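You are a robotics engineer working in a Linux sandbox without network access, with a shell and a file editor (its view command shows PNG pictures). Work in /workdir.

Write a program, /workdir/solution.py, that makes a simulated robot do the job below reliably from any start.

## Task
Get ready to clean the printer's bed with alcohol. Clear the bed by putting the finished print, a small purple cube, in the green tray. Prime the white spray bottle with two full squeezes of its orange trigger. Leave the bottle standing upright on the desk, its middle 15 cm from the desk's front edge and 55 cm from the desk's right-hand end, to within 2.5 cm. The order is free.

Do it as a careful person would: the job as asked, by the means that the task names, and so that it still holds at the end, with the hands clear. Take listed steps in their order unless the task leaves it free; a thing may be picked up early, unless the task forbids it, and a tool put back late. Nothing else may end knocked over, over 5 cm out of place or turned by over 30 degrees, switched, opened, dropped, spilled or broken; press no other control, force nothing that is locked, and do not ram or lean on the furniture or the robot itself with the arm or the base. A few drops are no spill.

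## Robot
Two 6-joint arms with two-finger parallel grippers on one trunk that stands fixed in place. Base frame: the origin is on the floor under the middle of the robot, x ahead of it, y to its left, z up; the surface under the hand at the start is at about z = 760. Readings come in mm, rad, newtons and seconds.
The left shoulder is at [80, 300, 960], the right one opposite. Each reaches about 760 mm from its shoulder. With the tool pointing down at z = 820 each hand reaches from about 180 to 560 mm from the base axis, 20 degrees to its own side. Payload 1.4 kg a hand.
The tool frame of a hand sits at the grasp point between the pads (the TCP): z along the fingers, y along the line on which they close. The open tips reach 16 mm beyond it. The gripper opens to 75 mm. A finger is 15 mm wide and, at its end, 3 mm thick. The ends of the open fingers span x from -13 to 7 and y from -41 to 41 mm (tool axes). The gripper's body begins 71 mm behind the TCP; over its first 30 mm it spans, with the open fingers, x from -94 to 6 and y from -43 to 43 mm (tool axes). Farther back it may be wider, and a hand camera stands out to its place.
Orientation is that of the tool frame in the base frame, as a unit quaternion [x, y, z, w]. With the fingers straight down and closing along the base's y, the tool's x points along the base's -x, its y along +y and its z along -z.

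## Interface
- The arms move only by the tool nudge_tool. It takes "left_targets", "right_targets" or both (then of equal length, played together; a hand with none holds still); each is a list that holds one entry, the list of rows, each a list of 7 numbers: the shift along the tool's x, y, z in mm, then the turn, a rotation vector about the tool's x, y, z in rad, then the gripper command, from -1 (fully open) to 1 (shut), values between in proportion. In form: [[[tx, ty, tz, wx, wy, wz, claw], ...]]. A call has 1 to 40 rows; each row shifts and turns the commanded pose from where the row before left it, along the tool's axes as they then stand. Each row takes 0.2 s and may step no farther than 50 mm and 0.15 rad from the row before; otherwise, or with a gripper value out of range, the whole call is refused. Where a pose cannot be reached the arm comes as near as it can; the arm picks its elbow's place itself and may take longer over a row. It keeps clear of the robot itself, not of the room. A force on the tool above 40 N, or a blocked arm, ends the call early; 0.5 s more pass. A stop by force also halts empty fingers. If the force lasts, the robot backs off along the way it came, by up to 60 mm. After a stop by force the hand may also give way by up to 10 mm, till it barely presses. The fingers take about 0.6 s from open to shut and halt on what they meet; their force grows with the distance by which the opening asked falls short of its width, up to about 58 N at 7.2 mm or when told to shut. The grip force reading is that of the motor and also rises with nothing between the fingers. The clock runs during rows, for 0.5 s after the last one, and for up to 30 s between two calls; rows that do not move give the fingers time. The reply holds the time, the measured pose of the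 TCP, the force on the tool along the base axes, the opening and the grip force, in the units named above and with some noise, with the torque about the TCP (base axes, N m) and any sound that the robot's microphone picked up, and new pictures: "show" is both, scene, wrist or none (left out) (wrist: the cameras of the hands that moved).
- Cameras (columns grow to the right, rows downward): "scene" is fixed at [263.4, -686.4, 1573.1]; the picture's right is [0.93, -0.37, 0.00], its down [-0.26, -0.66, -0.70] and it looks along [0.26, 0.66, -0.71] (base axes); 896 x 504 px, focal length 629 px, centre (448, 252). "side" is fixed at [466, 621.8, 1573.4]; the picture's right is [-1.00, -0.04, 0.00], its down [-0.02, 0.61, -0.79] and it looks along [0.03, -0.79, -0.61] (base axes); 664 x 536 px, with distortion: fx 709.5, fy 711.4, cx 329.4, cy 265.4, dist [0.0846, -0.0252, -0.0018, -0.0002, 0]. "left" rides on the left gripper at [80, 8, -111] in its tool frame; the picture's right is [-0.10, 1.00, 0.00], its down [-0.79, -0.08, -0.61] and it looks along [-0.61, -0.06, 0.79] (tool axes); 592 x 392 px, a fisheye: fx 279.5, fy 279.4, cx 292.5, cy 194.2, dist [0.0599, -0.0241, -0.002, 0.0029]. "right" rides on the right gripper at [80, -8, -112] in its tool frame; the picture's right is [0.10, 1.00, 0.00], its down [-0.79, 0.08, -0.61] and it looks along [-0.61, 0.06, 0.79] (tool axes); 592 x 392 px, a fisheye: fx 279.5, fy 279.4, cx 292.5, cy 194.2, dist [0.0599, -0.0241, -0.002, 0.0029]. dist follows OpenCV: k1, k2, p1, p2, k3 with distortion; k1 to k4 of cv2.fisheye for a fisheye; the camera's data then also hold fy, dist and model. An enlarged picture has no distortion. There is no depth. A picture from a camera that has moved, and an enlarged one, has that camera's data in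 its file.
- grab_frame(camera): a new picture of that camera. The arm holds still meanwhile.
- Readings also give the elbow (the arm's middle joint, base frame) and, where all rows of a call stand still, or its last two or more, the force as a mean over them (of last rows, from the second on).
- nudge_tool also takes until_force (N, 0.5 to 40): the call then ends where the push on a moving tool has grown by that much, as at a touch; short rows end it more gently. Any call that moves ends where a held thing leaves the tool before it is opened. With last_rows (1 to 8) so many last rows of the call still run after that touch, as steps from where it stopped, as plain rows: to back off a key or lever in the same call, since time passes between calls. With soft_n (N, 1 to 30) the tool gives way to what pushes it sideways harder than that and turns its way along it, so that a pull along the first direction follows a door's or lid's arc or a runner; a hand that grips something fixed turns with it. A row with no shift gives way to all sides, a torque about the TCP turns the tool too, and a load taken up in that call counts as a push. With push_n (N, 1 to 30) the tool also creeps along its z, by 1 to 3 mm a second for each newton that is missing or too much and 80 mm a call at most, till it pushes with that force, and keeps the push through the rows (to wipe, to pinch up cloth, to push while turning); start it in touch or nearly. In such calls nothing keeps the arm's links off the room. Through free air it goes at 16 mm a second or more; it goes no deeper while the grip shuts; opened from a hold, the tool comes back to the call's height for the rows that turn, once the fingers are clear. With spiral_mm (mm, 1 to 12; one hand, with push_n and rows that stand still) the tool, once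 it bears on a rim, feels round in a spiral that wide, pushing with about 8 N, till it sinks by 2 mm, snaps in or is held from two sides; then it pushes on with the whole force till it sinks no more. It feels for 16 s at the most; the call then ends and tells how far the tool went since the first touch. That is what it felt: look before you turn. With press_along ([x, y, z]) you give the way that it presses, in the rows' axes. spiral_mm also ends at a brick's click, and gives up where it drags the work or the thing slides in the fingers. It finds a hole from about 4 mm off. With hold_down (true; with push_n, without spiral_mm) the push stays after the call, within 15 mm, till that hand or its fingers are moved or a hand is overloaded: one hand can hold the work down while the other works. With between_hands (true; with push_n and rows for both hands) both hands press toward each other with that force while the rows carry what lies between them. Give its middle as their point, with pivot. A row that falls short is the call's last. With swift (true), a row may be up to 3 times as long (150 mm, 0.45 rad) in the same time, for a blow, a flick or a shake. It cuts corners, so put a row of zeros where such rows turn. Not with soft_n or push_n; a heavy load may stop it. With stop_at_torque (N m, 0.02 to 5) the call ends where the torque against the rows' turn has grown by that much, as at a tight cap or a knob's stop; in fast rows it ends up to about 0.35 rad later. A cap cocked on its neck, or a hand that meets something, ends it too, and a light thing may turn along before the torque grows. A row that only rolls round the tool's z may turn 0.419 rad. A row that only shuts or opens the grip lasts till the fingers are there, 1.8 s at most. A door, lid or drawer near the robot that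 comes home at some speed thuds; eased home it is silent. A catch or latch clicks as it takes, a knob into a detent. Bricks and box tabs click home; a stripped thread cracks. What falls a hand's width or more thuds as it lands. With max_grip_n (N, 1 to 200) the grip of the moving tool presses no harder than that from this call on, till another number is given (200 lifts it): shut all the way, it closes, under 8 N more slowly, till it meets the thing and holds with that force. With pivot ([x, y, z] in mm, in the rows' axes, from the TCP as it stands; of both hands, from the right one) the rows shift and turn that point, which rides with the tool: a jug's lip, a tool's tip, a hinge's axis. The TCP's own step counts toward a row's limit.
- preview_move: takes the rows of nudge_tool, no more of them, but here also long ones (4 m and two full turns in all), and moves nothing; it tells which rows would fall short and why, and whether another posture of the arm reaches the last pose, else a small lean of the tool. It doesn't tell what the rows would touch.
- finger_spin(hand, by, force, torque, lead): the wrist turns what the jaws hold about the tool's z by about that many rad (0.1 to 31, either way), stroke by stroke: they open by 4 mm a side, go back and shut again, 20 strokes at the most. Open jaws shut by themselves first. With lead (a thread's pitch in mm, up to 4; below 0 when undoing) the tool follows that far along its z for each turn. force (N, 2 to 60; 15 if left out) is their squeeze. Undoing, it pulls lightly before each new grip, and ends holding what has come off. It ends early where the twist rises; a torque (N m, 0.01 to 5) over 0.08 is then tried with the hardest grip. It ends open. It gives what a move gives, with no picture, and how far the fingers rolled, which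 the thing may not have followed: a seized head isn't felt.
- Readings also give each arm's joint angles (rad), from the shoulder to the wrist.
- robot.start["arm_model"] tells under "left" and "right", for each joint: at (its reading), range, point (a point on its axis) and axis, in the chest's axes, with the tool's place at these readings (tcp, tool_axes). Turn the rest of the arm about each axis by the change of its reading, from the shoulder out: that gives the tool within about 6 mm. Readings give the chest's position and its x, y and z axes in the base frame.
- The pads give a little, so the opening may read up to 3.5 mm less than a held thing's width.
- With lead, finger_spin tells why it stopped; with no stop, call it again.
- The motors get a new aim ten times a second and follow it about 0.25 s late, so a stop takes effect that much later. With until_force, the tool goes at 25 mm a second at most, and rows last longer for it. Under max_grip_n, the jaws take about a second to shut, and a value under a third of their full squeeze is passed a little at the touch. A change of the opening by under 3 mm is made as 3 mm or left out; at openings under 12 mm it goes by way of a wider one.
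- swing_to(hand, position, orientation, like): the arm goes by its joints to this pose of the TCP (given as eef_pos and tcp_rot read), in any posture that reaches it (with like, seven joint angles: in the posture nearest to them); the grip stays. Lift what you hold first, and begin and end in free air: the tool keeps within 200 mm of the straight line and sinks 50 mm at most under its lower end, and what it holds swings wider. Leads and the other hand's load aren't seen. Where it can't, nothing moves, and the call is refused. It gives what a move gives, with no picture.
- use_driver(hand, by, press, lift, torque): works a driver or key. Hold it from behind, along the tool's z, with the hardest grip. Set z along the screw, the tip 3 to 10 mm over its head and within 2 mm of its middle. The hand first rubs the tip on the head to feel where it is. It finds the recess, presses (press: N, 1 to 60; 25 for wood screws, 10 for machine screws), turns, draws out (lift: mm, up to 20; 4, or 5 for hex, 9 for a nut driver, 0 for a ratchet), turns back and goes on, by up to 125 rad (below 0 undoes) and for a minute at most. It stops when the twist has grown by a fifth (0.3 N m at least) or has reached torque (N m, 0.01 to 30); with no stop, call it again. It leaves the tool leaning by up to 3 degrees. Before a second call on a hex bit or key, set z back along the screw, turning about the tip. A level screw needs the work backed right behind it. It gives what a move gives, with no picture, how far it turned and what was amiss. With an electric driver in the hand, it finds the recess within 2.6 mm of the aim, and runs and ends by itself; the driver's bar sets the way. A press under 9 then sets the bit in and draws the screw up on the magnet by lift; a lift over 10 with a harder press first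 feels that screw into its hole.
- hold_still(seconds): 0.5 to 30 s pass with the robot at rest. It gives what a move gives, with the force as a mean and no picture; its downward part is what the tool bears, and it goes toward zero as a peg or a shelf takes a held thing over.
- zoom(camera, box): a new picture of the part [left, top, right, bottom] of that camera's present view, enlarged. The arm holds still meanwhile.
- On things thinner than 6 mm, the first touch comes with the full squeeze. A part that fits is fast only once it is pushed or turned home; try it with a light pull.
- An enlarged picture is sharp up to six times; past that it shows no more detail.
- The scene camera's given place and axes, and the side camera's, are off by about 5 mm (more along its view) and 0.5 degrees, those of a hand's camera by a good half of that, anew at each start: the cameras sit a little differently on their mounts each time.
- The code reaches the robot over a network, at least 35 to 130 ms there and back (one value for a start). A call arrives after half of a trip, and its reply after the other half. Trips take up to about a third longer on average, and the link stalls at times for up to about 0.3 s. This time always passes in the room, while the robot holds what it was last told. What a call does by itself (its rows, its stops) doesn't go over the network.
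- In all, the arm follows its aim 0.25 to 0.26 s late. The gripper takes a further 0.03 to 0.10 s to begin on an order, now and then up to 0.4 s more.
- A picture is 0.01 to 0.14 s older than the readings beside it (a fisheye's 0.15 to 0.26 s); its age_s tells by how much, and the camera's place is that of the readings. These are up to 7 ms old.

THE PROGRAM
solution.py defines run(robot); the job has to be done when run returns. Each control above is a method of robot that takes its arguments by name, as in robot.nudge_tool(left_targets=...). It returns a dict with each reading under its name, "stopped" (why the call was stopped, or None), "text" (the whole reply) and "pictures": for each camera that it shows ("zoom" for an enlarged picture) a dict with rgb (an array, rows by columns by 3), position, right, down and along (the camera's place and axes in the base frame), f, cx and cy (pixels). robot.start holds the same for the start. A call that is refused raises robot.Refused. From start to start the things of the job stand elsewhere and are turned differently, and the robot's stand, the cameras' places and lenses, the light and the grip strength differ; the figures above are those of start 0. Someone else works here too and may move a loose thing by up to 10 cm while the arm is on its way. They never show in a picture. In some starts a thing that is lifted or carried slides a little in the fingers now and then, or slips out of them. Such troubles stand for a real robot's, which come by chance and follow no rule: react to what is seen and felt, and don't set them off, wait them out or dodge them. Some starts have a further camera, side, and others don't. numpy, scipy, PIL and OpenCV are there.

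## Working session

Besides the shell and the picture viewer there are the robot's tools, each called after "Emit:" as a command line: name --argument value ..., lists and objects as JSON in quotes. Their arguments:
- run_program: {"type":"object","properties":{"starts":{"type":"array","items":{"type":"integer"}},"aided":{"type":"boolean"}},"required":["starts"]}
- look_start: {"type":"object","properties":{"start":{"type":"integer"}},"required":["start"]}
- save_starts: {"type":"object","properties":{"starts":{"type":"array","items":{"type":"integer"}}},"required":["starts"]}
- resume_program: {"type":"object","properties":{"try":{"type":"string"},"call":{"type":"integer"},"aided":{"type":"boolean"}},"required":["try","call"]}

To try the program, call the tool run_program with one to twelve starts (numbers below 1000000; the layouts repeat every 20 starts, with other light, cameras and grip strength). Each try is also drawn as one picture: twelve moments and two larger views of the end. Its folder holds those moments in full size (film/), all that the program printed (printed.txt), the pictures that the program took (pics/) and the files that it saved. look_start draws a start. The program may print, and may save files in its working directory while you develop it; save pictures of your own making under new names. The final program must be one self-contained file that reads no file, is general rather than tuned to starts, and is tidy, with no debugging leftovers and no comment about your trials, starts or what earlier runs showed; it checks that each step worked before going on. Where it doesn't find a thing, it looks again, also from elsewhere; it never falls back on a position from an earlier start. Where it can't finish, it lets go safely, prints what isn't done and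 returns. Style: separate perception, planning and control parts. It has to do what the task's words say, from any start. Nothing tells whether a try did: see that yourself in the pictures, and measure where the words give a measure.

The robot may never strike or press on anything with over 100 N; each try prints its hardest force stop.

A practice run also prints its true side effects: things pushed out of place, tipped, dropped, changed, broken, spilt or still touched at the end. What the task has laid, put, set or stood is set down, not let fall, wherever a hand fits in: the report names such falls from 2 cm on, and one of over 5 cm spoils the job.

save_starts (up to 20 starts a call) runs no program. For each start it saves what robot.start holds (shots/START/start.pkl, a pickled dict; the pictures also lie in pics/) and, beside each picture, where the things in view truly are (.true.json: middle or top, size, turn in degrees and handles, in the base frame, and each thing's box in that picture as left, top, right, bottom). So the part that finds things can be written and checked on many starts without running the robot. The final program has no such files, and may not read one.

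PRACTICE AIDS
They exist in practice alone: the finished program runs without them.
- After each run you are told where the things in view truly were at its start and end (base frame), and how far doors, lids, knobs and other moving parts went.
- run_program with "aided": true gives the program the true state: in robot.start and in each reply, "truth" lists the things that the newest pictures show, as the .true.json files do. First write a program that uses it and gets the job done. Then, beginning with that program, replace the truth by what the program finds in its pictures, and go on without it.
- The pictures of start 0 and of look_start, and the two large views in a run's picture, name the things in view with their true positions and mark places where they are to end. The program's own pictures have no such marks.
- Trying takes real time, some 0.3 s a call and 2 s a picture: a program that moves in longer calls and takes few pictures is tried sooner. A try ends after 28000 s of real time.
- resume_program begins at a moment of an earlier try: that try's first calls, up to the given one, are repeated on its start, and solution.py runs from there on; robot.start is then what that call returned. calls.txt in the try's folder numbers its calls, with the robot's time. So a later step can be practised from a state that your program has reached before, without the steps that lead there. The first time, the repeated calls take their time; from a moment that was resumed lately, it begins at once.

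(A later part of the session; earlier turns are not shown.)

```bash
cd /workdir && cat src/e_job.py
```

```text
# =============================================================================
# The job
# =============================================================================

CUBE_GRIP, BOTTLE_GRIP, NARROW_OPENING = 25.0, 40.0, 14.0
# The fingers just touch the trigger, then press it home with half and with full force. That leaves
# them wider apart than the last figure, unless the trigger is sliding off them.
TOUCH_OPENING, PRESS_OPENING, HOME_OPENING, SLIDING_OPENING = 63.0, 48.5, 45.0, 50.5
NEAR_GOAL = 0.4 * GOAL_TOLERANCE
PATIENCE = 8


class Job:
    """The right hand moves the cube and surveys the desk; the left hand works the bottle.

    A step returns True once it has seen that its part is done, and is run again until then.
    """

    def __init__(self, robot):
        self.robot, self.world = robot, World()
        self.left, self.right = Arm(robot, "left"), Arm(robot, "right")
        self.fixed_cameras = [name for name in ("scene", "side") if name in robot.start["pictures"]]
        self.cube_grasp, self.cube_home, self.squeezes = None, None, 0

    def attempt(self, step):
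        patience = PATIENCE
        while patience > 0:
            try:
                if step():
                    return True
                patience -= 1
            except (Setback, self.robot.Refused) as setback:
                print(f"Setback: {setback}.")
                patience -= getattr(setback, "cost", 1)
                for arm in self.left, self.right:
                    arm.belief = Belief(arm.belief.offsets)
        return False

    # ---- getting about and looking ----

    def travel(self, arm, pose):
        if distance(arm.pose, pose) > 12:
            arm.move(*plan_path(self.world, arm, pose))

    def raise_hands(self):
        for arm in self.left, self.right:
            rest = rest_pose(self.world, arm)
            arm.move(arm.pose.moved(min(100, rest.place[2] - arm.pose.place[2]) * UP), rest)
        return True

    def rest(self):
        for arm in self.left, self.right:
            self.travel(arm, rest_pose(self.world, arm))
        return True

    def see(self, arm, finder):
        """Look through the hand's camera; a find also tells how the hand truly lies."""
        view = arm.look()
        thing = finder(view)
        if thing:
            arm.belief = view.belief
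        return view, thing

    def magnify(self, arm, view, thing):
        """Measure a thing more finely in an enlarged part of the last view."""
        view = arm.zoom(view, thing.to_world(np.vstack([part.corners for part in thing.shape.parts])))
        thing = refit(view, thing) or thing
        arm.belief = view.belief
        return view, thing

    def see_again(self, arm, thing, name, finder=None, limit=15.0):
        """Another look at a thing that was just measured; it must still be in its place.

        With a finder, the hand has come a good way since, and the thing may show farther off.
        """
        view, seen = self.see(arm, lambda view: track(view, thing, finder) if finder else refit(view, thing))
        if seen and seen.shape is CUBE:
            _, seen = self.magnify(arm, view, seen)
        if seen:
            self.world.note(**{name: seen})
        if not seen or change(thing, seen) > limit:
            raise Setback(f"the {name} has moved as the hand came near")
        return getattr(self.world, name)

    def fixed_views(self):
        for name in self.fixed_cameras:
            yield View(self.robot.grab_frame(camera=name)["pictures"][name])

    def search(self, arm, finder, name):
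        """Find a thing roughly: from here, from the fixed cameras, then from all over the desk."""
        def finds():
            yield seek(arm.look(), finder)
            yield from map(finder, self.fixed_views())
            for spot in search_spots(arm):
                self.travel(arm, plan_vantage(self.world, arm, spot, 420, 55 * DEG))
                yield seek(arm.look(), finder)

        for thing in filter(None, finds()):
            return thing
        raise Missing(f"the {name} was not found")

    def inspect(self, arm, rough, finder, name):
        """Measure a thing from near by; where it doesn't show, search for it and look from elsewhere."""
        for steeper, least in (0, 0.7), (15 * DEG, 0.6), (-10 * DEG, 0.5):
            rough = rough or self.search(arm, finder, name)
            target, span, slope = best_view(rough)
            self.travel(arm, plan_vantage(self.world, arm, target, span, slope + steeper))
            view = arm.look()
            rough = seek(view, finder)
            if rough and rough.match > least:
                arm.belief = view.belief
                return view, rough
        raise Setback(f"the {name} was not where it had been seen")

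    def overview(self):
        """Measure the desk's corner, the tray and the bottle in one picture; gives those that it shows."""
        arm = self.right
        self.rest()
        arm.set_opening(NARROW_OPENING)
        for shift in (0, 0, 0), (-20, -50, -20), (50, 30, -20):
            self.travel(arm, rest_pose(self.world, arm).moved(shift))
            _, found = self.see(arm, lambda view: survey(view, self.world.bottle))
            self.world.note(**found)
            if "desk" in found:
                return found
        raise Setback("the desk's corner and the tray were not found")

    def get_bearings(self):
        self.overview()
        if not self.world.bottle:
            self.world.bottle = next(filter(None, map(find_bottle, self.fixed_views())), None)
        return True

    # ---- the cube ----

    def holds_cube(self):
        return self.right.claw > 0.9 and 0.6 * CUBE_SIZE < self.right.opening < 1.5 * CUBE_SIZE

    def inspect_tray(self):
        """Measure the tray from above; gives an enlarged view of it."""
        view, tray = self.magnify(self.right, *self.inspect(self.right, self.world.tray, find_tray, "tray"))
        self.world.note(tray=tray)
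        return view

    def inspect_cube(self):
        view, cube = self.inspect(self.right, None, find_cube, "cube")
        if cube.level == BED_Z:
            cube, self.world.bed = fit(view, [cube, find_bed(view, cube)], 12.0)
            self.right.belief = view.belief
        self.world.note(cube=self.magnify(self.right, view, cube)[1])

    def pick_cube(self):
        arm, rough = self.right, self.world.cube
        self.cube_grasp = grasp = plan_cube_grasp(self.world, arm, rough)
        self.travel(arm, hovering(grasp.pose(rough)))
        cube = self.see_again(arm, rough, "cube", find_cube, 20.0)
        sag = arm.sag
        try:
            arm.move(hovering(grasp.pose(cube), CUBE_HOVER / 2), speed=80.0)
            cube = self.see_again(arm, cube, "cube")
            arm.move(grasp.pose(cube), speed=50.0)
            arm.settle(grasp.pose(cube), 5.0)
            if arm.miss(grasp.pose(cube)) > 9:
                raise Setback("the hand does not get down to the cube")
            arm.grip(CUBE_GRIP)
            if not self.holds_cube():
                arm.set_opening(FULL_OPENING)
                raise Setback("the cube was missed")
            self.cube_home = arm.pose
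        finally:
            arm.move(hovering(grasp.pose(cube)), speed=80.0, sag=sag)

    def set_cube_down(self, pose):
        arm, sag = self.right, self.right.sag
        try:
            arm.move(hovering(pose, 12), speed=60.0)
            arm.move(pose, speed=40.0)
            arm.settle(pose, 8.0)
            arm.set_opening(RELEASE_OPENING)
        finally:
            arm.move(hovering(pose), speed=80.0, sag=sag)

    def put_cube(self):
        arm, world = self.right, self.world
        drop, rough = plan_cube_drop(world, arm, self.cube_grasp), world.tray
        self.travel(arm, hovering(drop.pose(rough)))
        if not self.holds_cube():
            raise Setback("the cube has slipped from the fingers")
        self.see_again(arm, rough, "tray", find_tray, 28.0)
        arm.move(hovering(drop.pose(world.tray), 0.7 * CUBE_HOVER), speed=60.0)
        self.see_again(arm, world.tray, "tray")
        self.set_cube_down(drop.pose(world.tray))

    def clear_bed(self):
        if self.holds_cube():
            self.inspect_tray()
        else:
            self.right.set_opening(FULL_OPENING)
            view = self.inspect_tray()
            if shows_cube_in(view, self.world.tray):
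                return True
            self.world.tray_room = map_tray(view, self.world.tray)
            self.inspect_cube()
            self.pick_cube()
        self.put_cube()
        return False

    def free_hand(self):
        """Put the cube back where it was taken from, if it is still held."""
        if self.holds_cube():
            self.travel(self.right, hovering(self.cube_home))
            self.set_cube_down(self.cube_home)
        return True

    # ---- the bottle ----

    @contextmanager
    def round_neck(self, hold, places=()):
        """Bring the left hand's open fingers round the bottle's neck, and take them away again."""
        arm, world = self.left, self.world
        arm.set_opening(hold.opening)
        world.bottle = rough = self.inspect(arm, world.bottle, find_bottle, "bottle")[1]
        grasp = plan_neck_grasp(world, arm, hold, [rough.place, *places])
        first, *others = stand_offs(arm, grasp.pose(rough))
        self.travel(arm, backed_off(grasp.pose(rough), first))
        self.see_again(arm, rough, "bottle", find_bottle, 40.0)
        sag = arm.sag
        try:
            for back in others:
                arm.move(backed_off(grasp.pose(world.bottle), back), speed=80.0)
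                self.see_again(arm, world.bottle, "bottle")
            arm.settle(backed_off(grasp.pose(world.bottle), others[-1]), 4.5)
            arm.move(grasp.pose(world.bottle), speed=50.0)
            arm.settle(grasp.pose(world.bottle), 4.0)
            yield grasp
        finally:
            arm.set_opening(hold.opening, steps=3)
            arm.move(backed_off(arm.pose, BOTTLE_STAND_OFFS[1] + 10), speed=60.0, sag=sag)

    def squeeze(self):
        """Pull the trigger once and let it spring back. It clicks at the end of a full stroke."""
        arm, clicks = self.left, self.left.clicks
        try:
            arm.set_opening(TOUCH_OPENING)
            arm.set_opening(PRESS_OPENING, steps=3)
            if arm.opening > SLIDING_OPENING:
                arm.set_opening(HOME_OPENING)
        finally:
            self.squeezes += arm.clicks > clicks
        arm.set_opening(TOUCH_OPENING, steps=3)
        arm.set_opening(FULL_OPENING)
        if arm.clicks == clicks:
            raise Setback("the trigger did not go all the way")

    def prime_bottle(self):
        if self.squeezes < SQUEEZES:
            with self.round_neck(SQUEEZE) as grasp:
                while self.squeezes < SQUEEZES:
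                    self.see_again(self.left, self.world.bottle, "bottle")
                    self.left.settle(grasp.pose(self.world.bottle), 3.5)
                    self.squeeze()
        return True

    def carry_bottle(self, surveyed):
        """Carry the bottle to the goal. The way is best known from the picture that showed both."""
        arm, world = self.left, self.world
        with self.round_neck(CARRY, [world.goal]):
            bottle = world.bottle
            unmoved = surveyed and np.linalg.norm(surveyed.place - bottle.place) < 35
            shift = world.way_to_goal(surveyed if unmoved else bottle)
            lift = carry_height(world, bottle.place + shift) * UP
            sag = arm.sag
            arm.grip(BOTTLE_GRIP)
            start = arm.pose
            if abs(arm.opening - 2 * COLLAR_RADIUS) > 9:
                raise Setback("the bottle was missed")
            try:
                arm.take_weight(sag)
                width = arm.opening
                for pose in hops(arm.pose, start.moved(lift), start.moved(lift + shift), start.moved(8 * UP + shift)):
                    arm.hop(pose, arm.sag, arm.load)
                    if abs(arm.opening - width) > 2.5 or arm.pose.place[2] > pose.place[2] + 9:
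                        raise Setback("the bottle has slipped in the fingers")
            finally:
                shift = (arm.pose.place - start.place) * [1, 1, 0]
                world.bottle = replace(bottle, place=bottle.place + shift)
                arm.give_weight(start.moved(shift), sag)

    def place_bottle(self):
        bottle = self.overview().get("bottle")
        if bottle and np.linalg.norm(self.world.way_to_goal(bottle)) < NEAR_GOAL:
            return True
        self.carry_bottle(bottle)
        return False


def run(robot):
    job = Job(robot)
    job.attempt(job.raise_hands)
    job.attempt(job.get_bearings)
    cleared = job.attempt(job.clear_bed)
    job.attempt(job.free_hand)
    job.attempt(job.rest)
    primed = job.attempt(job.prime_bottle)
    placed = job.attempt(job.place_bottle)
    cleared = cleared and job.attempt(job.clear_bed)
    job.attempt(job.free_hand)
    job.attempt(job.rest)
    parts = {"the cube is not in the tray": cleared, "the bottle is not primed": primed,
             "the bottle does not stand in its place": placed}
    undone = [part for part, done in parts.items() if not done]
    print(f"Not done: {'; '.join(undone)}." if undone else "The job is done.")
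```

```bash
cd /workdir && cat src/d_control.py
```

```text
# =============================================================================
# Control: move one arm, work its gripper and look through its camera
# =============================================================================

# Friction lets each joint rest this far behind its command, whichever way it last turned.
JOINT_PLAY = np.array([2.5, 11.0, 7.0, 6.0, 4.0, 3.0]) / 1000
JOINT_STIFFNESS = np.array([80.0, 80.0, 80.0, 10.0, 10.0, 10.0])
MOST_SAG, MOST_LOAD, MOST_MISS = 0.04, 14.0, 35.0


class Arm:
    """One arm, with its latest readings and the offsets of its joints that its pictures have shown.

    The offsets turn the hand far more than they shift it, at least where it stands at the start.
    The joints are soft, so their command has four parts: the angles wanted, a lead that takes up
    their play, the bend that a load (N) gives them, and the sag, which is what else the readings show.
    """

    def __init__(self, robot, side):
        self.robot, self.side = robot, side
        self.reach = Reach(robot.start["arm_model"][side], np.array(robot.start["chest position"]))
        self.belief, self.mount, self.claw, self.clicks = Belief(), None, -1.0, 0
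        self._note(robot.start)
        self.command, self.lead, self.load = self.angles, np.zeros(6), 0.0
        self.modes = self.reach.modes(self.reading) * HAND_DOUBT
        self._view(robot.start["pictures"][side])

    def _note(self, reply):
        turned = Rotation.from_quat(reply[f"{self.side}_tcp_rot"]).as_matrix()
        self.reading = Pose(np.array(reply[f"{self.side}_eef_pos"], float), turned)
        self.angles, self.opening = self.reach.angles(self.reading), reply[f"{self.side}_gripper_width"]
        self.joints = reply[f"{self.side}_joint angles"]
        self.clicks += "click" in str(reply.get("heard"))

    def _swing(self):
        """Send the command as a pose, not as steps."""
        place, axes = self.reach.pose(self.command)
        reply = self.robot.swing_to(hand=self.side, position=place.tolist(), like=self.joints,
                                    orientation=Rotation.from_matrix(axes).as_quat().tolist())
        self._note(reply)
        return reply

    def _give_up(self, reason):
        """The robot has not kept to the command: set it to where the arm now is, and begin the step anew."""
        self.command, self.lead, self.load = self.angles.clip(*self.reach.limits.T), np.zeros(6), 0.0
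        with suppress(self.robot.Refused):
            self._swing()
        raise Setback(f"the {self.side} arm was {reason}")

    def _view(self, picture):
        angles = self.angles
        carrier = Carrier(self.reading, lambda offsets: self.reach.pose(angles + self.modes @ offsets), self.opening)
        if self.mount is None:
            self.mount = find_mount(View(picture, carrier))
        return View(picture, carrier, self.belief, np.zeros(3) if self.mount is None else self.mount)

    def _play(self, rows, **options):
        """Run the rows; gives the last reply."""
        for first in range(0, len(rows), 40):
            batch = [[float(value) for value in row] for row in rows[first:first + 40]]
            reply = self.robot.nudge_tool(**{f"{self.side}_targets": [batch]}, **options)
            self._note(reply)
            if reply["stopped"] or "out of reach" in reply["text"]:
                self._give_up(reply["stopped"] or "at the end of its reach")
        return reply

    def _still(self, count):
        return [[0, 0, 0, 0, 0, 0, self.claw]] * count

    def _wait(self, **options):
        """Hold still until the arm has stopped swinging; gives the last reply."""
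        for _ in range(4):
            before = self.reading
            reply = self._play(self._still(1), **options)
            if distance(before, self.reading) < 2.5:
                break
        return reply

    def _bend(self, angles):
        return self.load * self.reach.levers(angles) / JOINT_STIFFNESS

    def _aim(self, angles, pose, sag):
        """Set the command that takes the joints from these angles to the pose; gives their angles there."""
        step = self.reach.angles(pose) - self.offsets - angles
        step[(np.abs(step) < 0.002 + 0.15 * JOINT_PLAY) & (step * self.lead <= 0)] = 0
        angles, self.lead = angles + step, np.where(step == 0, self.lead, JOINT_PLAY * np.sign(step))
        self.command = (angles + self.lead + sag + self._bend(angles)).clip(*self.reach.limits.T)
        return angles

    def _follow(self, poses, sag):
        """Go through the poses, while the allowance for sag changes to that given."""
        angles, rows = self.angles, []
        for pose, allowance in zip(poses, np.linspace(self.sag, sag, len(poses) + 1)[1:]):
            before = self.reach.pose(self.command)
            angles = self._aim(angles, pose, allowance)
            after = self.reach.pose(self.command)
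            shift, swing = before.to_own(after.place), turn_vector(before.axes.T @ after.axes)
            parts = 1 + int(max(np.linalg.norm(shift) / 45, np.linalg.norm(swing) / 0.14))
            stops = between(before, after, np.linspace(0, 1, parts + 1))
            rows += [[*(b - a) @ axes, *swing / parts, self.claw] for a, b, axes in zip(stops.place, stops.place[1:], stops.axes)]
        self._play(rows)

    @property
    def offsets(self):
        return self.modes @ self.belief.offsets

    @property
    def pose(self):
        return self.reach.pose(self.angles + self.offsets)

    @property
    def sag(self):
        return (self.command - self.lead - self._bend(self.angles) - self.angles).clip(-MOST_SAG, MOST_SAG)

    def margin(self, poses):
        return self.reach.margin(poses, self.offsets)

    def miss(self, pose):
        return distance(self.pose, pose, 100.0)

    def move(self, *points, speed=120.0, sag=None):
        """Go through the poses in straight lines, at that speed in mm a second.

        A touch falsifies the sag, so a move away from one is given the sag as it was in free air.
        """
        poses = []
        for start, end in zip((self.pose,) + points, points):
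            count = 2 + int(distance(start, end) / min(0.2 * speed, 20))
            poses += map(Pose, *between(start, end, np.arange(1, count + 1) / count))
        self._follow(poses, self.sag if sag is None else sag)
        if self.miss(points[-1]) > 5:
            self._wait()
        if self.miss(points[-1]) > MOST_MISS:
            raise Setback(f"the {self.side} hand did not get to its place")

    def settle(self, pose, tolerance):
        """Take out what the soft joints leave over of a move to this pose, as long as that gets on."""
        last = np.inf
        while tolerance < self.miss(pose) < 0.7 * last:
            last = self.miss(pose)
            self.move(pose, speed=80.0)

    def hop(self, pose, sag, load):
        """One short step with a load. The arm then trails so far that rows would count as blocked."""
        self.load = load
        self._aim(self.angles, pose, sag)
        try:
            stopped = self._swing()["stopped"]
        except self.robot.Refused:
            stopped = "at the end of its reach"
        if stopped:
            self._give_up(stopped)

    def take_weight(self, sag):
        """Bear more and more of what the hand holds, until it comes off its support."""
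        start = self.pose
        while self.pose.place[2] < start.place[2] + 7:
            if self.load > MOST_LOAD:
                raise Setback("a thing does not come off the desk")
            self.hop(start.moved(10 * UP), sag, self.load + (0.7 if self.load else 2.5))

    def give_weight(self, pose, sag):
        """Sink to the pose and hand the load over to what is below."""
        for load in np.linspace(self.load, 0, 6)[1:]:
            self.hop(pose, sag, load)

    def set_opening(self, opening, steps=1):
        claws = np.linspace(1 - 2 * self.opening / FULL_OPENING, 1 - 2 * opening / FULL_OPENING, steps + 1)[1:].clip(-1, 1)
        self.claw = claws[-1]
        self._play([[0, 0, 0, 0, 0, 0, claw] for claw in claws] + self._still(1), max_grip_n=200)

    def grip(self, force):
        """Shut the fingers with that force."""
        self.claw = 1.0
        self._play(self._still(3), max_grip_n=force)

    def look(self):
        return self._view(self._wait(show="wrist")["pictures"][self.side])

    def zoom(self, view, points):
        """An enlarged picture of the part of the last view that holds these points."""
        pixels = view.project(points)
        box = np.clip([pixels.min(0) - 12, pixels.max(0) + 12], 0, view.size).astype(int)
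        return self._view(self.robot.zoom(camera=self.side, box=box.ravel().tolist())["pictures"]["zoom"])
```

```bash
cd /workdir && sed -n 36,70p runs/022_start20/dbg.txt | cut -c1-260; echo; echo ------; sed -n 185,222p runs/022_start24/dbg.txt | cut -c1-260
```

```text
    [13] zoom cube(666 -177 908) y6 m1.00 err(5 3 -0) y-0 E(0.4 -0.0 -1.2)(0 -0 0)
== pick_cube
    [13] plan_cube_grasp (0 0 10) y2 p45 0.3s
    [13] plan_path (645 -180 975) c44 m28 0.0s
  14 27.8 r n7 d(110 0 -16) -> (642.4 -178.9 974.6) y9 p46 F(-6 0 0) w74.9 g0.0  
      T cube [693.0, -135.0, 918.0] 12.0 tilt 0
        miss (-1.8 0.7 0.2) sag (-3 -4 12 -11 6 0) 
      T cube [704.0, -122.0, 918.0] 14.0 tilt 0
    [15] find_cube cube(711 -122 908) y13 m0.97 err(7 0 0) y-1 E(0.7 0.0 -1.1)(1 -0 -0) 0.2s
    [16] zoom cube(709 -122 908) y13 m1.00 err(5 -0 0) y-1 E(0.8 0.1 -1.1)(1 0 -1)
!! SETBACK pick_cube the cube has moved as the hand came near
!! SETBACK clear_bed the cube has moved as the hand came near
== clear_bed
  17 29.9 r n2 d(0 0 0) -> (642.5 -179.0 974.9) y9 p46 F(-6 -1 -1) w74.9 g0.1 {'max_grip_n': 200} 
== inspect_tray
    [17] plan_path (427 -305 1010) c43 m24 0.0s
  18 33.3 r n14 d(-200 -108 112) -> (426.5 -306.0 1006.2) y1 p80 F(4 0 0) w74.9 g0.0  
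        miss (0.3 -0.4 -3.9) sag (1 -0 -9 8 -1 5) 
    [19] find_tray tray(528 -309 760) y11 m0.99 err(-3 -3 -0) y-0 E(-0.3 0.7 -1.6)(-2 0 4) 0.4s
    [20] zoom tray(530 -307 760) y10 m0.99 err(-1 -1 0) y-1 E(-0.0 0.3 -1.6)(0 0 0)
    [20] shows_cube_in False 0.0s
== inspect_cube
== search
    [21] find_cube None E(-0.0 0.3 -1.6)(0 0 0) 0.0s
    [22] find_cube cube(946 260 908) y42 m0.76 err(242 382 0) y28 E(-0.0 0.0 0.0)(-1 -1 -0) 0.1s
    [22] plan_path (419 -90 937) (690 125 987) c-20 m-70 0.5s
  23 43.0 r n32 d(170 397 -24) -> (633.9 89.8 971.0) y35 p30 F(-2 -2 2) w74.9 g0.1  
      T bottle [682.0, 72.0, 872.0] 90.0 tilt 0
        miss (-57.0 -35.6 -17.5) sag (-1 30 -40 30 -6 1) 
  24 43.8 r n1 d(0 0 0) -> (633.9 89.8 971.3) y35 p30 F(-2 -1 2) w74.9 g0.0  
!! SETBACK inspect_cube the right hand did not get to its place
!! SETBACK clear_bed the right hand did not get to its place
== clear_bed
  25 44.7 r n2 d(0 0 0) -> (633.9 89.9 971.3) y35 p30 F(-1 0 1) w74.9 g0.0 {'max_grip_n': 200} 
== inspect_tray

------
        miss (-1.0 0.3 -6.9) sag (0 -10 -5 5 -1 4) L2.5
  84 129.9 swing (561 205 971) -> (551.4 206.4 926.0) F(0 1 -8) w30.7 g34.4  
        miss (-1.1 0.4 -6.8) sag (1 -7 -4 -2 -4 6) L3.2
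  85 130.7 swing (562 205 981) -> (551.7 206.6 926.6) F(0 0 -8) w30.7 g34.8  
        miss (-0.8 0.6 -6.2) sag (0 -5 -3 -5 -2 4) L3.9
  86 131.5 swing (563 205 989) -> (551.7 206.2 926.9) F(-1 0 -7) w30.7 g35.2  
      T bottle [566.0, 198.0, 873.0] 83.0 tilt 0
        miss (-0.8 0.2 -5.9) sag (1 -5 -3 -4 -3 2) L4.6
  87 132.3 swing (563 205 996) -> (551.8 206.4 927.6) F(-1 0 -10) w30.7 g34.7  
        miss (-0.6 0.4 -5.2) sag (0 -3 -3 -4 -1 1) L5.3
  88 133.1 swing (564 204 1004) -> (553.6 206.5 933.8) F(-1 -0 -8) w30.7 g34.6  
      T bottle [568.0, 197.0, 879.0] 83.0 tilt 1
        miss (1.4 0.4 0.9) sag (-0 0 1 9 -2 2) L6.0
  89 134.0 swing (563 204 1008) -> (553.1 206.0 943.0) F(1 -1 -12) w32.2 g0.6  
      T bottle [568.0, 197.0, 883.0] 82.0 tilt 1
        miss (1.2 -0.1 3.1) sag (-2 1 1 19 3 3) L6.0
  90 134.8 swing (563 186 994) -> (553.1 189.4 944.1) F(-5 1 -3) w33.5 g35.1  
      T bottle [567.0, 188.0, 874.0] 83.0 tilt 6
        miss (0.6 -1.0 4.1) sag (1 2 1 34 -2 5) L6.0
  91 135.7 swing (564 184 970) -> (557.9 188.1 942.3) F(-6 2 2) w33.4 g35.2  
      T bottle [572.0, 187.0, 874.0] 82.0 tilt 6
        miss (5.2 -1.4 19.1) sag (2 15 6 40 -6 1) L4.8
  92 136.5 swing (560 188 949) -> (558.2 189.7 941.3) F(2 -1 0) w33.4 g34.5  
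        miss (5.5 0.2 18.1) sag (-2 10 5 40 -3 4) L3.6
  93 137.3 swing (558 190 937) -> (558.4 190.7 940.9) F(1 -0 1) w33.3 g34.2  
        miss (5.6 1.2 17.7) sag (-5 11 5 40 4 8) L2.4
  94 138.1 swing (554 189 924) -> (557.9 188.8 939.9) F(-1 0 6) w33.3 g33.9  
        miss (5.1 -0.7 16.7) sag (2 7 5 40 -10 8) L1.2
  95 138.9 swing (551 187 912) -> (557.6 188.2 939.3) F(0 -0 3) w33.3 g34.4  
        miss (4.8 -1.3 16.1) sag (-1 7 4 40 -2 6) L0.0
  96 140.3 l n4 d(0 0 0) -> (558.1 190.0 941.0) y-8 p-3 F(0 0 1) w38.4 g0.6 {'max_grip_n': 200}  left hand out of reach, approached as far as the arm can: row 1 (row 1: the arm can't take that pose from this posture; short by 0.0 mm and 0.087 rad)
      T bottle [571.0, 190.0, 874.0] 82.0 tilt 5
  97 141.2 swing (558 190 941) -> (558.4 191.6 940.8) F(1 1 -1) w38.4 g0.4  
      T bottle [571.0, 191.0, 874.0] 82.0 tilt 4
!! SETBACK carry_bottle the left arm was at the end of its reach
!! SETBACK place_bottle the left arm was at the end of its reach
== place_bottle
== overview
```

```bash
cd /workdir && sed -n 222,236p runs/022_start24/dbg.txt | cut -c1-220; echo; echo ------; sed -n 205,256p runs/022_start33/dbg.txt | cut -c1-220; ls runs/022_start20/pics | head -30
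```

```text
== overview
    [97] plan_path (487 193 923) (330 270 1060) c-31 m6 0.5s
  98 145.9 l n18 d(-118 54 234) -> (335.7 267.7 1067.0) y2 p47 F(-1 -0 -3) w49.4 g0.1  
      T bottle [568.0, 195.0, 873.0] 81.0 tilt 2
        miss (-0.1 -0.8 -2.3) sag (1 -6 -3 0 -1 -3) 
  99 146.9 r n2 d(0 0 0) -> (394.0 -189.6 1022.0) y3 p71 F(2 1 1) w14.0 g0.1 {'max_grip_n': 200} 
      T bottle [567.0, 196.0, 873.0] 81.0 tilt 1
    [100] find_tray tray(543 -234 760) y153 m0.96 err(1 4 -0) y0 E(0.7 1.6 -2.9)(-2 0 2) 0.4s
    [100] find_desk desk(432 -508 760) y-0 m0.00 err(2 2 0) y0 E(0.7 1.6 -2.9)(-2 0 2) 1.3s
    [100] fit tray(544 -234 760) y153 m0.97 err(2 4 0) y0 | desk(431 -507 760) y-0 m0.86 err(1 3 0) y-0 E(0.7 1.5 -2.8)(-1 0 1)
    [100] find_desk desk(433 -508 760) y0 m0.00 err(3 2 0) y0 E(0.7 1.5 -2.8)(-1 0 1) 0.9s
    [100] fit tray(544 -234 760) y153 m0.97 err(2 4 -0) y0 | desk(431 -507 760) y-0 m0.86 err(1 3 0) y-0 E(0.7 1.5 -2.8)(-1 0 1)
    [100] survey bottle(573 220 760) y262 m0.89 err(5 15 -1) y1 GOAL miss seen (-9.1 170.2) true (-12.6 158.5)
== carry_bottle
  101 151.7 l n2 d(0 0 0) -> (335.9 267.8 1067.3) y2 p47 F(-1 -1 -3) w49.4 g0.0 {'max_grip_n': 200} 

------
        miss (-0.1 0.2 -6.1) sag (-1 -13 -1 8 -1 2) L2.5
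  88 143.5 swing (629 131 978) -> (620.3 132.0 926.5) F(1 -2 -7) w30.8 g32.2  
        miss (-0.3 0.4 -5.9) sag (-0 -9 -2 -0 -2 3) L3.2
  89 144.3 swing (630 131 989) -> (620.2 132.1 926.7) F(-1 0 -8) w30.8 g32.5  
        miss (-0.4 0.5 -5.7) sag (0 -8 -3 -1 -2 2) L3.9
  90 145.1 swing (630 131 997) -> (620.6 132.2 927.4) F(-1 0 -10) w30.8 g31.8  
        miss (0.1 0.6 -5.0) sag (-1 -8 -1 -1 1 3) L4.6
  91 146.0 swing (631 131 1006) -> (620.7 132.4 928.4) F(-1 0 -8) w30.8 g32.4  
      T bottle [632.0, 121.0, 873.0] 83.0 tilt 0
        miss (0.2 0.8 -4.0) sag (1 -7 -2 0 -2 -2) L5.3
  92 146.8 swing (631 131 1015) -> (621.4 132.2 933.8) F(-2 2 -5) w30.8 g32.6  
      T bottle [634.0, 121.0, 879.0] 83.0 tilt 1
        miss (1.1 0.5 1.4) sag (-0 -1 -2 9 -0 1) L6.0
  93 147.6 swing (630 131 1018) -> (621.2 132.3 940.1) F(-1 -1 -9) w30.8 g32.4  
      T bottle [634.0, 121.0, 885.0] 83.0 tilt 1
        miss (1.0 0.5 0.8) sag (0 -4 0 15 -1 -1) L6.0
  94 149.0 swing (615 119 1012) -> (612.1 121.6 948.7) F(2 -0 -6) w33.8 g30.2  
      T bottle [623.0, 118.0, 874.0] 76.0 tilt 5
        miss (3.5 -0.8 9.5) sag (-1 -3 9 40 -0 6) L6.0
  95 149.8 swing (623 117 976) -> (616.9 120.0 946.2) F(-6 3 -2) w33.8 g29.4  
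      T bottle [627.0, 116.0, 874.0] 74.0 tilt 5
        miss (4.9 -1.8 23.6) sag (-0 17 7 40 1 -1) L4.8
  96 150.7 swing (618 118 953) -> (616.6 120.3 944.9) F(-0 1 2) w33.8 g29.3  
        miss (4.5 -1.4 22.3) sag (-0 17 6 40 -2 0) L3.6
  97 151.5 swing (616 119 939) -> (616.5 120.4 944.1) F(-1 1 3) w33.8 g29.4  
        miss (4.4 -1.3 21.5) sag (0 15 5 40 -3 2) L2.4
  98 152.3 swing (613 119 925) -> (616.5 120.3 943.8) F(-2 2 0) w33.8 g29.2  
      T bottle [628.0, 117.0, 874.0] 75.0 tilt 5
        miss (4.4 -1.4 21.2) sag (-0 14 5 40 -3 -1) L1.2
  99 153.2 swing (610 120 912) -> (616.3 120.2 942.2) F(-2 2 6) w33.8 g28.7  
        miss (4.2 -1.5 19.6) sag (1 11 4 40 -6 -0) L0.0
  100 155.0 l n4 d(0 0 0) -> (613.8 122.6 925.5) y-8 p1 F(-1 1 2) w48.6 g0.0 {'max_grip_n': 200} 
      T bottle [623.0, 120.0, 873.0] 77.0 tilt 2
  101 157.1 l n7 d(-60 9 19) -> (552.2 129.1 923.3) y-8 p1 F(4 -1 -1) w48.6 g0.1  
      T bottle [621.0, 124.0, 872.0] 78.0 tilt 0
        miss (0.3 -0.6 -0.7) sag (-0 -1 0 -10 2 -1) 
!! SETBACK carry_bottle the bottle has slipped in the fingers
!! SETBACK place_bottle the bottle has slipped in the fingers
== place_bottle
== overview
    [101] plan_path (330 270 1060) c25 m43 0.0s
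  102 161.1 l n17 d(-144 123 219) -> (332.4 267.0 1066.9) y3 p47 F(-0 -2 -2) w48.6 g0.0  
        miss (1.1 0.2 1.4) sag (-2 7 -5 3 3 -3) 
  103 162.1 r n2 d(0 0 0) -> (339.6 -197.6 1017.8) y-1 p73 F(1 -0 0) w13.7 g0.0 {'max_grip_n': 200} 
    [104] find_tray tray(493 -307 760) y42 m0.99 err(9 -3 0) y0 E(-0.8 -1.7 0.2)(6 0 6) 0.4s
    [104] find_desk desk(386 -512 760) y-0 m0.00 err(6 -2 0) y0 E(-0.8 -1.7 0.2)(6 0 6) 1.5s
    [104] fit tray(493 -307 760) y42 m0.99 err(9 -3 0) y0 | desk(389 -514 760) y-0 m0.70 err(9 -4 -0) y-0 E(-0.8 -1.6 0.4)(6 0 6)
    [104] find_desk desk(384 -511 760) y-0 m0.00 err(4 -1 0) y0 E(-0.8 -1.6 0.4)(6 0 6) 0.9s
    [104] fit tray(492 -307 760) y42 m0.99 err(8 -3 0) y0 | desk(389 -514 760) y-0 m0.70 err(9 -4 -0) y-0 E(-0.8 -1.6 0.4)(6 0 6)
    [104] survey bottle(632 130 760) y258 m0.86 err(9 -3 0) y-0 GOAL miss seen (91.5 87.6) true (91.5 86.4)
== carry_bottle
  105 167.2 l n2 d(0 0 0) -> (332.5 267.2 1067.3) y3 p47 F(0 -0 -2) w48.6 g0.1 {'max_grip_n': 200} 
000_left.json
000_left.png
000_right.json
000_right.png
000_scene.json
000_scene.png
000_side.json
000_side.png
005_right.json
005_right.png
009_right.json
009_right.png
010_zoom.json
010_zoom.png
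011_right.json
011_right.png
013_scene.json
013_scene.png
015_right.json
015_right.png
016_zoom.json
016_zoom.png
019_right.json
019_right.png
020_zoom.json
020_zoom.png
024_right.json
024_right.png
025_zoom.json
025_zoom.png
```

```bash
cd /workdir && cat src/c_plan.py
```

```text
# =============================================================================
# Planning: reach, clearance, paths, vantage points and grasps
# =============================================================================

def tool_pose(point, at, yaw, pitch):
    """The poses that put a point of the tool at a place, pointing along yaw and dipping by pitch."""
    angles = np.stack(np.broadcast_arrays(yaw, pitch - np.pi / 2), -1)
    axes = Rotation.from_euler("ZY", angles).as_matrix() * [-1, 1, -1]
    return Pose(at - axes @ point, axes)


def between(start, end, shares):
    swing = turn_vector(start.axes.T @ end.axes)
    shares = np.asarray(shares, float)[:, None]
    return Pose(start.place + shares * (end.place - start.place),
                start.axes @ Rotation.from_rotvec(shares * swing).as_matrix())


def distance(start, end, radius=200.0):
    """How far apart two poses are: the shift, or the turn's sweep at that radius if it is more."""
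    return max(np.linalg.norm(end.place - start.place), radius * np.linalg.norm(turn_vector(start.axes.T @ end.axes)))


def turn_from(before, after):
    """The least turn between two measurements of a thing. The cube and the tray look the same from several sides."""
    return wrap(after.yaw - before.yaw, {CUBE: np.pi / 2, TRAY: np.pi}.get(before.shape, 2 * np.pi))


def change(before, after):
    """How far apart two measurements of a thing are: the shift, or the sweep of its turn."""
    radius = {CUBE: 50, TRAY: 130}.get(before.shape, 100)
    return max(np.linalg.norm(after.place - before.place), radius * abs(turn_from(before, after)))


def hops(*points):
    """Poses a short step apart along straight lines through these."""
    for start, end in zip(points, points[1:]):
        count = 1 + int(np.linalg.norm(end.place - start.place) / 16)
        yield from map(Pose, *between(start, end, np.arange(1, count + 1) / count))


class Reach:
    """An arm's geometry, from the robot's own model of its joints."""

    def __init__(self, model, chest):
        self.base, shoulder, _, elbow, bend, swivel, roll = np.array(model["point"]) + chest
        tool = Pose(np.array(model["tcp"]) + chest, np.array(model["tool_axes"]).T)
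        wrist = roll + tool.axes[:, 2] * ((swivel - roll) @ tool.axes[:, 2])
        self.wrist = tool.to_own(wrist)
        self.shoulder = np.array([np.linalg.norm((shoulder - self.base)[:2]), (shoulder - self.base)[2]])
        self.links = np.linalg.norm(np.diff([shoulder, elbow, bend, wrist], axis=0), axis=1)
        joints = [0, 1, 3, 4, 5, 6]
        self.limits = np.array(model["range"])[joints] + (self.angles(tool) - np.array(model["at"])[joints])[:, None]

    def _solve(self, pose):
        upper, fore, hand = self.links
        wrist = pose.to_world(self.wrist)[..., 0, :] - self.base
        out = unit(wrist * [1, 1, 0])
        side, along = np.cross(UP, out), pose.axes[..., 2]
        aslant = (along * side).sum(-1)
        pointing = unit(along - aslant[..., None] * side)
        span = wrist - hand * pointing - self.shoulder[0] * out - self.shoulder[1] * UP
        length = np.linalg.norm(span, axis=-1)

        def dip(vector):
            return np.arctan2(-vector[..., 2], (vector * out).sum(-1))

        def corner(a, b, opposite):
            return np.arccos(np.clip((a ** 2 + b ** 2 - opposite ** 2) / (2 * a * b), -1, 1))

        shoulder, elbow = dip(span) - corner(upper, length, fore), np.pi - corner(upper, fore, length)
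        hinge = (np.cross(side, pointing)[..., None] * pose.axes).sum(-2)
        angles = [np.arctan2(out[..., 1], out[..., 0]), shoulder, elbow, wrap(dip(pointing) - shoulder - elbow),
                  np.arcsin(aslant), np.arctan2(-hinge[..., 1], hinge[..., 0])]
        return np.stack(angles, -1), upper + fore - length

    def angles(self, pose):
        """The six joints' angles for these poses, counted from the arm's plane and the level."""
        return self._solve(pose)[0]

    def pose(self, angles):
        heading, dips = turn(angles[0] * UP), np.cumsum(angles[1:4])
        out, height = self.shoulder + [self.links @ np.cos(dips), -self.links @ np.sin(dips)]
        axes = heading @ turn([0, dips[-1] - np.pi / 2, 0]) * [-1, 1, -1] @ turn([-angles[4], 0, 0]) @ turn(angles[5] * UP)
        return Pose(self.base + heading @ [out, 0, height] - axes @ self.wrist, axes)

    def margin(self, pose, offsets):
        """How far within reach the poses are, in mm, truly and as the joints read with these offsets.

        A joint's room counts by its sweep at the hand.
        """
        angles, spare = self._solve(pose)
        read = angles - offsets
        room = np.minimum(np.minimum(angles, read) - self.limits[:, 0], self.limits[:, 1] - np.maximum(angles, read))
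        read_spare = self.links[:2].sum() * read[..., 2] * np.abs(read[..., 2]) / 8
        return np.minimum(np.minimum(spare, read_spare), 150 * room.min(-1))

    def modes(self, pose):
        """As columns, the joints' steps that turn the tool about each axis, and shift it along each."""
        steps = 1e-4 * np.eye(6)
        moved = Pose(pose.place + steps[:, 3:], Rotation.from_rotvec(steps[:, :3]).as_matrix() @ pose.axes)
        return (self.angles(moved) - self.angles(pose)).T / 1e-4

    def levers(self, angles):
        """How fast the TCP rises with each joint, in m per rad."""
        return np.array([self.pose(angles + 1e-3 * step).place[2] for step in np.eye(6)]) - self.pose(angles).place[2]

    def bearing(self, point):
        return float(np.arctan2(*(point - self.base)[1::-1]))


def box_distance(points, low, high):
    beyond = np.maximum(np.array(low) - points, points - np.array(high))
    return np.linalg.norm(np.maximum(beyond, 0), axis=-1) + np.minimum(beyond.max(-1), 0)


@dataclass
class World:
    """What is known of the workplace so far."""
    desk: Thing | None = None
    bed: Thing | None = None
    tray: Thing | None = None
    tray_room: np.ndarray | None = None
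    bottle: Thing | None = None
    cube: Thing | None = None

    def note(self, **things):
        """Take in new measurements, with their frames turned least, since maps and grasps ride on these."""
        for name, thing in things.items():
            known = getattr(self, name)
            setattr(self, name, replace(thing, yaw=known.yaw + turn_from(known, thing)) if known else thing)

    @property
    def goal(self):
        return self.desk.to_world([GOAL_FROM_FRONT, GOAL_FROM_RIGHT, 0])

    def way_to_goal(self, bottle):
        return (self.goal - bottle.to_world(BOTTLE_MIDDLE)) * [1, 1, 0]

    def tray_distance(self, points):
        """Distance to the tray's walls and to what lies in it."""
        own = self.tray.to_own(points)
        outside = box_distance(own[..., :2], -TRAY_HALF, TRAY_HALF)
        walls = np.maximum(np.abs(outside + TRAY_WALL / 2) - TRAY_WALL / 2, own[..., 2] - TRAY_RIM)
        room = np.maximum(outside, 0)
        if self.tray_room is not None:
            cells = np.rint(np.clip(own[..., :2], -TRAY_HALF, TRAY_HALF) + TRAY_HALF).astype(int)
            room = np.hypot(room, self.tray_room[cells[..., 0], cells[..., 1]])
        return np.minimum(walls, np.maximum(room, own[..., 2] - TRAY_PARTS_TOP))

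    def distance(self, points):
        """Distance from points to the nearest known obstacle."""
        found = [points[..., 2] - DESK_Z]
        if self.desk:
            found = [box_distance(self.desk.to_own(points), (0, 0, -DESK_Z), (900, 1900, 0))]
        for thing, boxes in (self.bed, PRINTER_BOXES), (self.bottle, BOTTLE_BOXES):
            if thing:
                found += [box_distance(thing.to_own(points), *box) for box in boxes]
        if self.tray:
            found.append(self.tray_distance(points))
        return np.min(found, axis=0)

    def clearance(self, pose, opening, floor=None):
        """The hand's distance from all obstacles at these poses; its fingers may come down to a floor."""
        fingers, rest = hand_spheres(opening)
        fingers = np.vstack([fingers, [*CUBE_IN_TOOL, 0.7 * CUBE_SIZE]])
        middles = pose.to_world(fingers[:, :3])
        if floor is not None:
            middles[..., 2] = np.maximum(middles[..., 2], floor + fingers[:, 3] + AMPLE_CLEARANCE)
        middles = np.concatenate([middles, pose.to_world(rest[:, :3])], -2)
        return (self.distance(middles) - np.r_[fingers[:, 3], rest[:, 3]]).min(-1)


PRINTER_BOXES = (((-122, -118, -55), (120, 118, 0)), ((-45, -150, -150), (300, 160, -35)), ((60, -260, 0), (300, 220, 500)),
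                 ((0, -260, 170), (300, 220, 500)))
BOTTLE_BOXES = (((-45, -27, 0), (39, 27, 110)), ((-40, -17, 0), (59, 17, BOTTLE_HEIGHT)))
AMPLE_CLEARANCE, AMPLE_MARGIN = 18.0, 22.0
CUBE_IN_TOOL, CUBE_HOVER, RELEASE_OPENING = np.array([3.0, 0.0, 9.5]), 48.0, 32.0


def shortfall(values, ample):
    """A cost that is nil for ample values, one at half of that, and steep below."""
    return (2 * np.maximum(ample - values, 0) / ample) ** 3


def plan_path(world, arm, end):
    """Way points from the arm's pose to the end: straight, or by the best single detour."""
    start = arm.pose

    def cost(points):
        total = 0.0
        for a, b in zip([start] + points, points):
            poses = between(a, b, np.linspace(0, 1, 3 + int(distance(a, b) / 15)))
            risk = shortfall(world.clearance(poses, arm.opening), 35.0) + shortfall(arm.margin(poses), 10.0)
            total += distance(a, b) * (1 + 5 * risk.mean())
        return total

    paths = [[end]]
    if cost([end]) > 1.05 * distance(start, end):
        stops = between(start, end, (0, 0.5, 1))
        paths += [[Pose(place + shift, axes), end] for place in stops.place for axes in stops.axes
                  for shift in grid((0, -70, -140), [0], (-60, 0, 60, 130))]
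    return min(paths, key=cost)


def rest_pose(world, arm):
    """High over the desk's front edge, where the right hand sees the corner, the tray and the goal."""
    if arm.side == "left":
        return tool_pose(np.zeros(3), np.array([330.0, 270.0, 1060.0]), 0.0, 50 * DEG)
    camera = world.desk.place + [-150, 320, 340] if world.desk else arm.reach.base + [115, 110, 160]
    return tool_pose(CAMERA_IN_TOOL, camera, 0.0, 72 * DEG)


def search_spots(arm):
    """Places to look at, spread over the arm's side of the desk."""
    spots = np.array([(560, 150), (720, 200), (680, 0), (450, 80), (450, 330), (620, 400)])
    return np.c_[spots * [1, np.sign(arm.reach.base[1])], np.full(len(spots), DESK_Z + 60)]


def best_view(thing):
    """The point to look at, and the range and slope from which the thing is measured best."""
    if thing.shape is TRAY:
        return thing.place, 400, 65 * DEG
    if thing.shape is CUBE:
        return (thing.place - [55, 0, 0], 240, 40 * DEG) if thing.level == BED_Z else (thing.place, 260, 55 * DEG)
    return thing.place + 130 * UP, 330, 25 * DEG


def plan_vantage(world, arm, target, span, slope):
    """A pose whose camera sees the target beside the fingertips, from about that range and slope."""
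    ranges, slopes, swerves = grid(span * np.array([0.8, 1, 1.25, 1.6]), np.arange(10, 80, 5) * DEG, (0, -0.3, 0.3)).T
    yaws = arm.reach.bearing(target) + swerves
    rays = np.c_[np.cos(slopes) * np.cos(yaws), np.cos(slopes) * np.sin(yaws), -np.sin(slopes)]
    poses = tool_pose(CAMERA_IN_TOOL, target - ranges[:, None] * rays, yaws, slopes + CAMERA_TILT - 17 * DEG)
    cost = (3 * np.abs(np.log(ranges / span)) + 3 * np.abs(slopes - slope) + 2 * np.abs(swerves)
            + shortfall(arm.margin(poses), AMPLE_MARGIN) + shortfall(world.clearance(poses, arm.opening), 60.0))
    return Pose(poses.place[cost.argmin()], poses.axes[cost.argmin()])


class Grasp(NamedTuple):
    """A point of the tool, the point of a thing that it is to meet, the tool's yaw from the thing's, and its pitch."""
    in_tool: np.ndarray
    in_thing: np.ndarray
    yaw: float
    pitch: float

    def pose(self, thing):
        return tool_pose(self.in_tool, thing.to_world(self.in_thing), thing.yaw + self.yaw, self.pitch)


def hovering(pose, height=CUBE_HOVER):
    """The pose raised by that much, and drawn back the more the flatter the fingers point."""
    return pose.moved(height * (UP - 0.5 * pose.axes[..., 2] * [1, 1, 0]))


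def descent_cost(world, arm, poses, opening, floor):
    """The cost of coming down to these poses from a hover."""
    stages = [hovering(poses, height) for height in np.linspace(0, CUBE_HOVER, 4)]
    clearance = np.min([world.clearance(stage, opening, floor) for stage in stages], axis=0)
    margin = np.minimum(arm.margin(stages[0]), arm.margin(stages[-1]))
    return shortfall(clearance, AMPLE_CLEARANCE) + shortfall(margin, AMPLE_MARGIN)


def plan_cube_grasp(world, arm, cube):
    """A grasp across two faces of the cube, as steep as the reach allows."""
    middle = CUBE_SIZE / 2 * UP
    swerves, pitches = grid(np.arange(-60, 61, 4) * DEG, np.arange(10, 91, 2.5) * DEG).T
    yaws = arm.reach.bearing(cube.place) + swerves
    poses = tool_pose(CUBE_IN_TOOL, cube.to_world(middle), yaws, pitches)
    cost = (descent_cost(world, arm, poses, FULL_OPENING, cube.level) + 1.5 * np.abs(pitches - 75 * DEG)
            + (wrap(yaws - cube.yaw, np.pi / 2) / (25 * DEG)) ** 2 + 0.3 * np.abs(swerves))
    if cost.min() > 12:
        raise Setback("no grasp reaches the cube")
    return Grasp(CUBE_IN_TOOL, middle, yaws[cost.argmin()] - cube.yaw, pitches[cost.argmin()])


def plan_cube_drop(world, arm, held):
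    """Where and how to set the cube down on the tray's free floor, tilted as little as can be."""
    spots = grid(*(np.arange(22 - half, half - 21, 6) for half in TRAY_HALF), [TRAY_FLOOR + CUBE_SIZE / 2 + 3])
    room = world.tray_distance(world.tray.to_world(spots))
    spots, room = spots[room > 0.4 * room.max()], room[room > 0.4 * room.max()]
    best = (np.inf, None)
    for swerve, pitch in grid(np.arange(-45, 46, 15) * DEG, np.arange(40, 91, 7) * DEG):
        yaw = arm.reach.bearing(world.tray.place) + swerve
        poses = tool_pose(CUBE_IN_TOOL, world.tray.to_world(spots), yaw, pitch)
        cost = (descent_cost(world, arm, poses, RELEASE_OPENING, DESK_Z + TRAY_FLOOR) - room / 30
                + ((pitch - held.pitch) / (30 * DEG)) ** 2 + 0.3 * abs(swerve))
        if cost.min() < best[0]:
            best = (cost.min(), Grasp(CUBE_IN_TOOL, spots[cost.argmin()], yaw - world.tray.yaw, pitch))
    return best[1]


class Hold(NamedTuple):
    """A way to take the bottle's neck: a point on the fingers' slanted edge, the point of the bottle that it
    is to meet, the opening with which the fingers get there, and the turns from square, the best one first."""
    in_tool: np.ndarray
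    in_thing: np.ndarray
    opening: float
    swerves: np.ndarray


# To carry, the fingers pass inside the trigger and under the collar. To squeeze, they have to cover
# the trigger's knee, since their edge would wedge its lower part aside, yet stay under the head;
# the finger on the trigger's side reaches a little deeper, so that the bottle can't turn out of them.
CARRY = Hold(np.array([-15.5, 0.0, 3.0]), np.array([0.0, 0.0, 160.0]), 49.0, np.array([0, -4, 4, -8, 8, -12, 12]) * DEG)
SQUEEZE = Hold(np.array([-21.0, 0.0, -2.0]), np.array([(TRIGGER_FRONT - COLLAR_RADIUS) / 2, 0.0, 173.5]), FULL_OPENING,
               np.array([3, 1, 6, 9]) * DEG)
BOTTLE_STAND_OFFS = (90.0, 52.0, 25.0)


def backed_off(pose, length):
    """The pose drawn back level, against the way that the fingers point."""
    return pose.moved(-length * unit(pose.axes[..., 2] * [1, 1, 0]))


def stand_offs(arm, pose):
    """How far short of the grasp the hand halts to look; the farthest halt only where it can be reached."""
    return BOTTLE_STAND_OFFS[int(arm.margin(backed_off(pose, BOTTLE_STAND_OFFS[0])) < 8):]


def plan_neck_grasp(world, arm, hold, places):
    """A grasp from the side, closing along the nozzle, that serves with the bottle at each of these places."""
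    sides, swerves, pitches = grid((-1, 1), hold.swerves, np.arange(0, 31, 2) * DEG).T
    grasps = Grasp(hold.in_tool, hold.in_thing, sides * (90 * DEG + swerves), pitches)
    cost = 2 * np.abs(pitches - 4 * DEG) + 4 * np.abs(swerves - hold.swerves[0])
    for place in places:
        poses = grasps.pose(replace(world.bottle, place=place))
        for stage in poses, backed_off(poses, BOTTLE_STAND_OFFS[1]):
            cost += shortfall(arm.margin(stage), 12.0)
            cost += shortfall(replace(world, bottle=None).clearance(stage, FULL_OPENING), AMPLE_CLEARANCE)
    if cost.min() > 20:
        raise Setback("no grasp reaches the bottle")
    return grasps._replace(yaw=grasps.yaw[cost.argmin()], pitch=pitches[cost.argmin()])


def carry_height(world, end):
    """How high to lift the bottle on its way: just off the desk, or over the tray."""
    feet = np.linspace(world.bottle.place, end, 20) + 10 * UP
    over_tray = world.tray and replace(world, tray_room=None).tray_distance(feet).min() < 50
    return 17.0 + (TRAY_PARTS_TOP if over_tray else 0.0)
```

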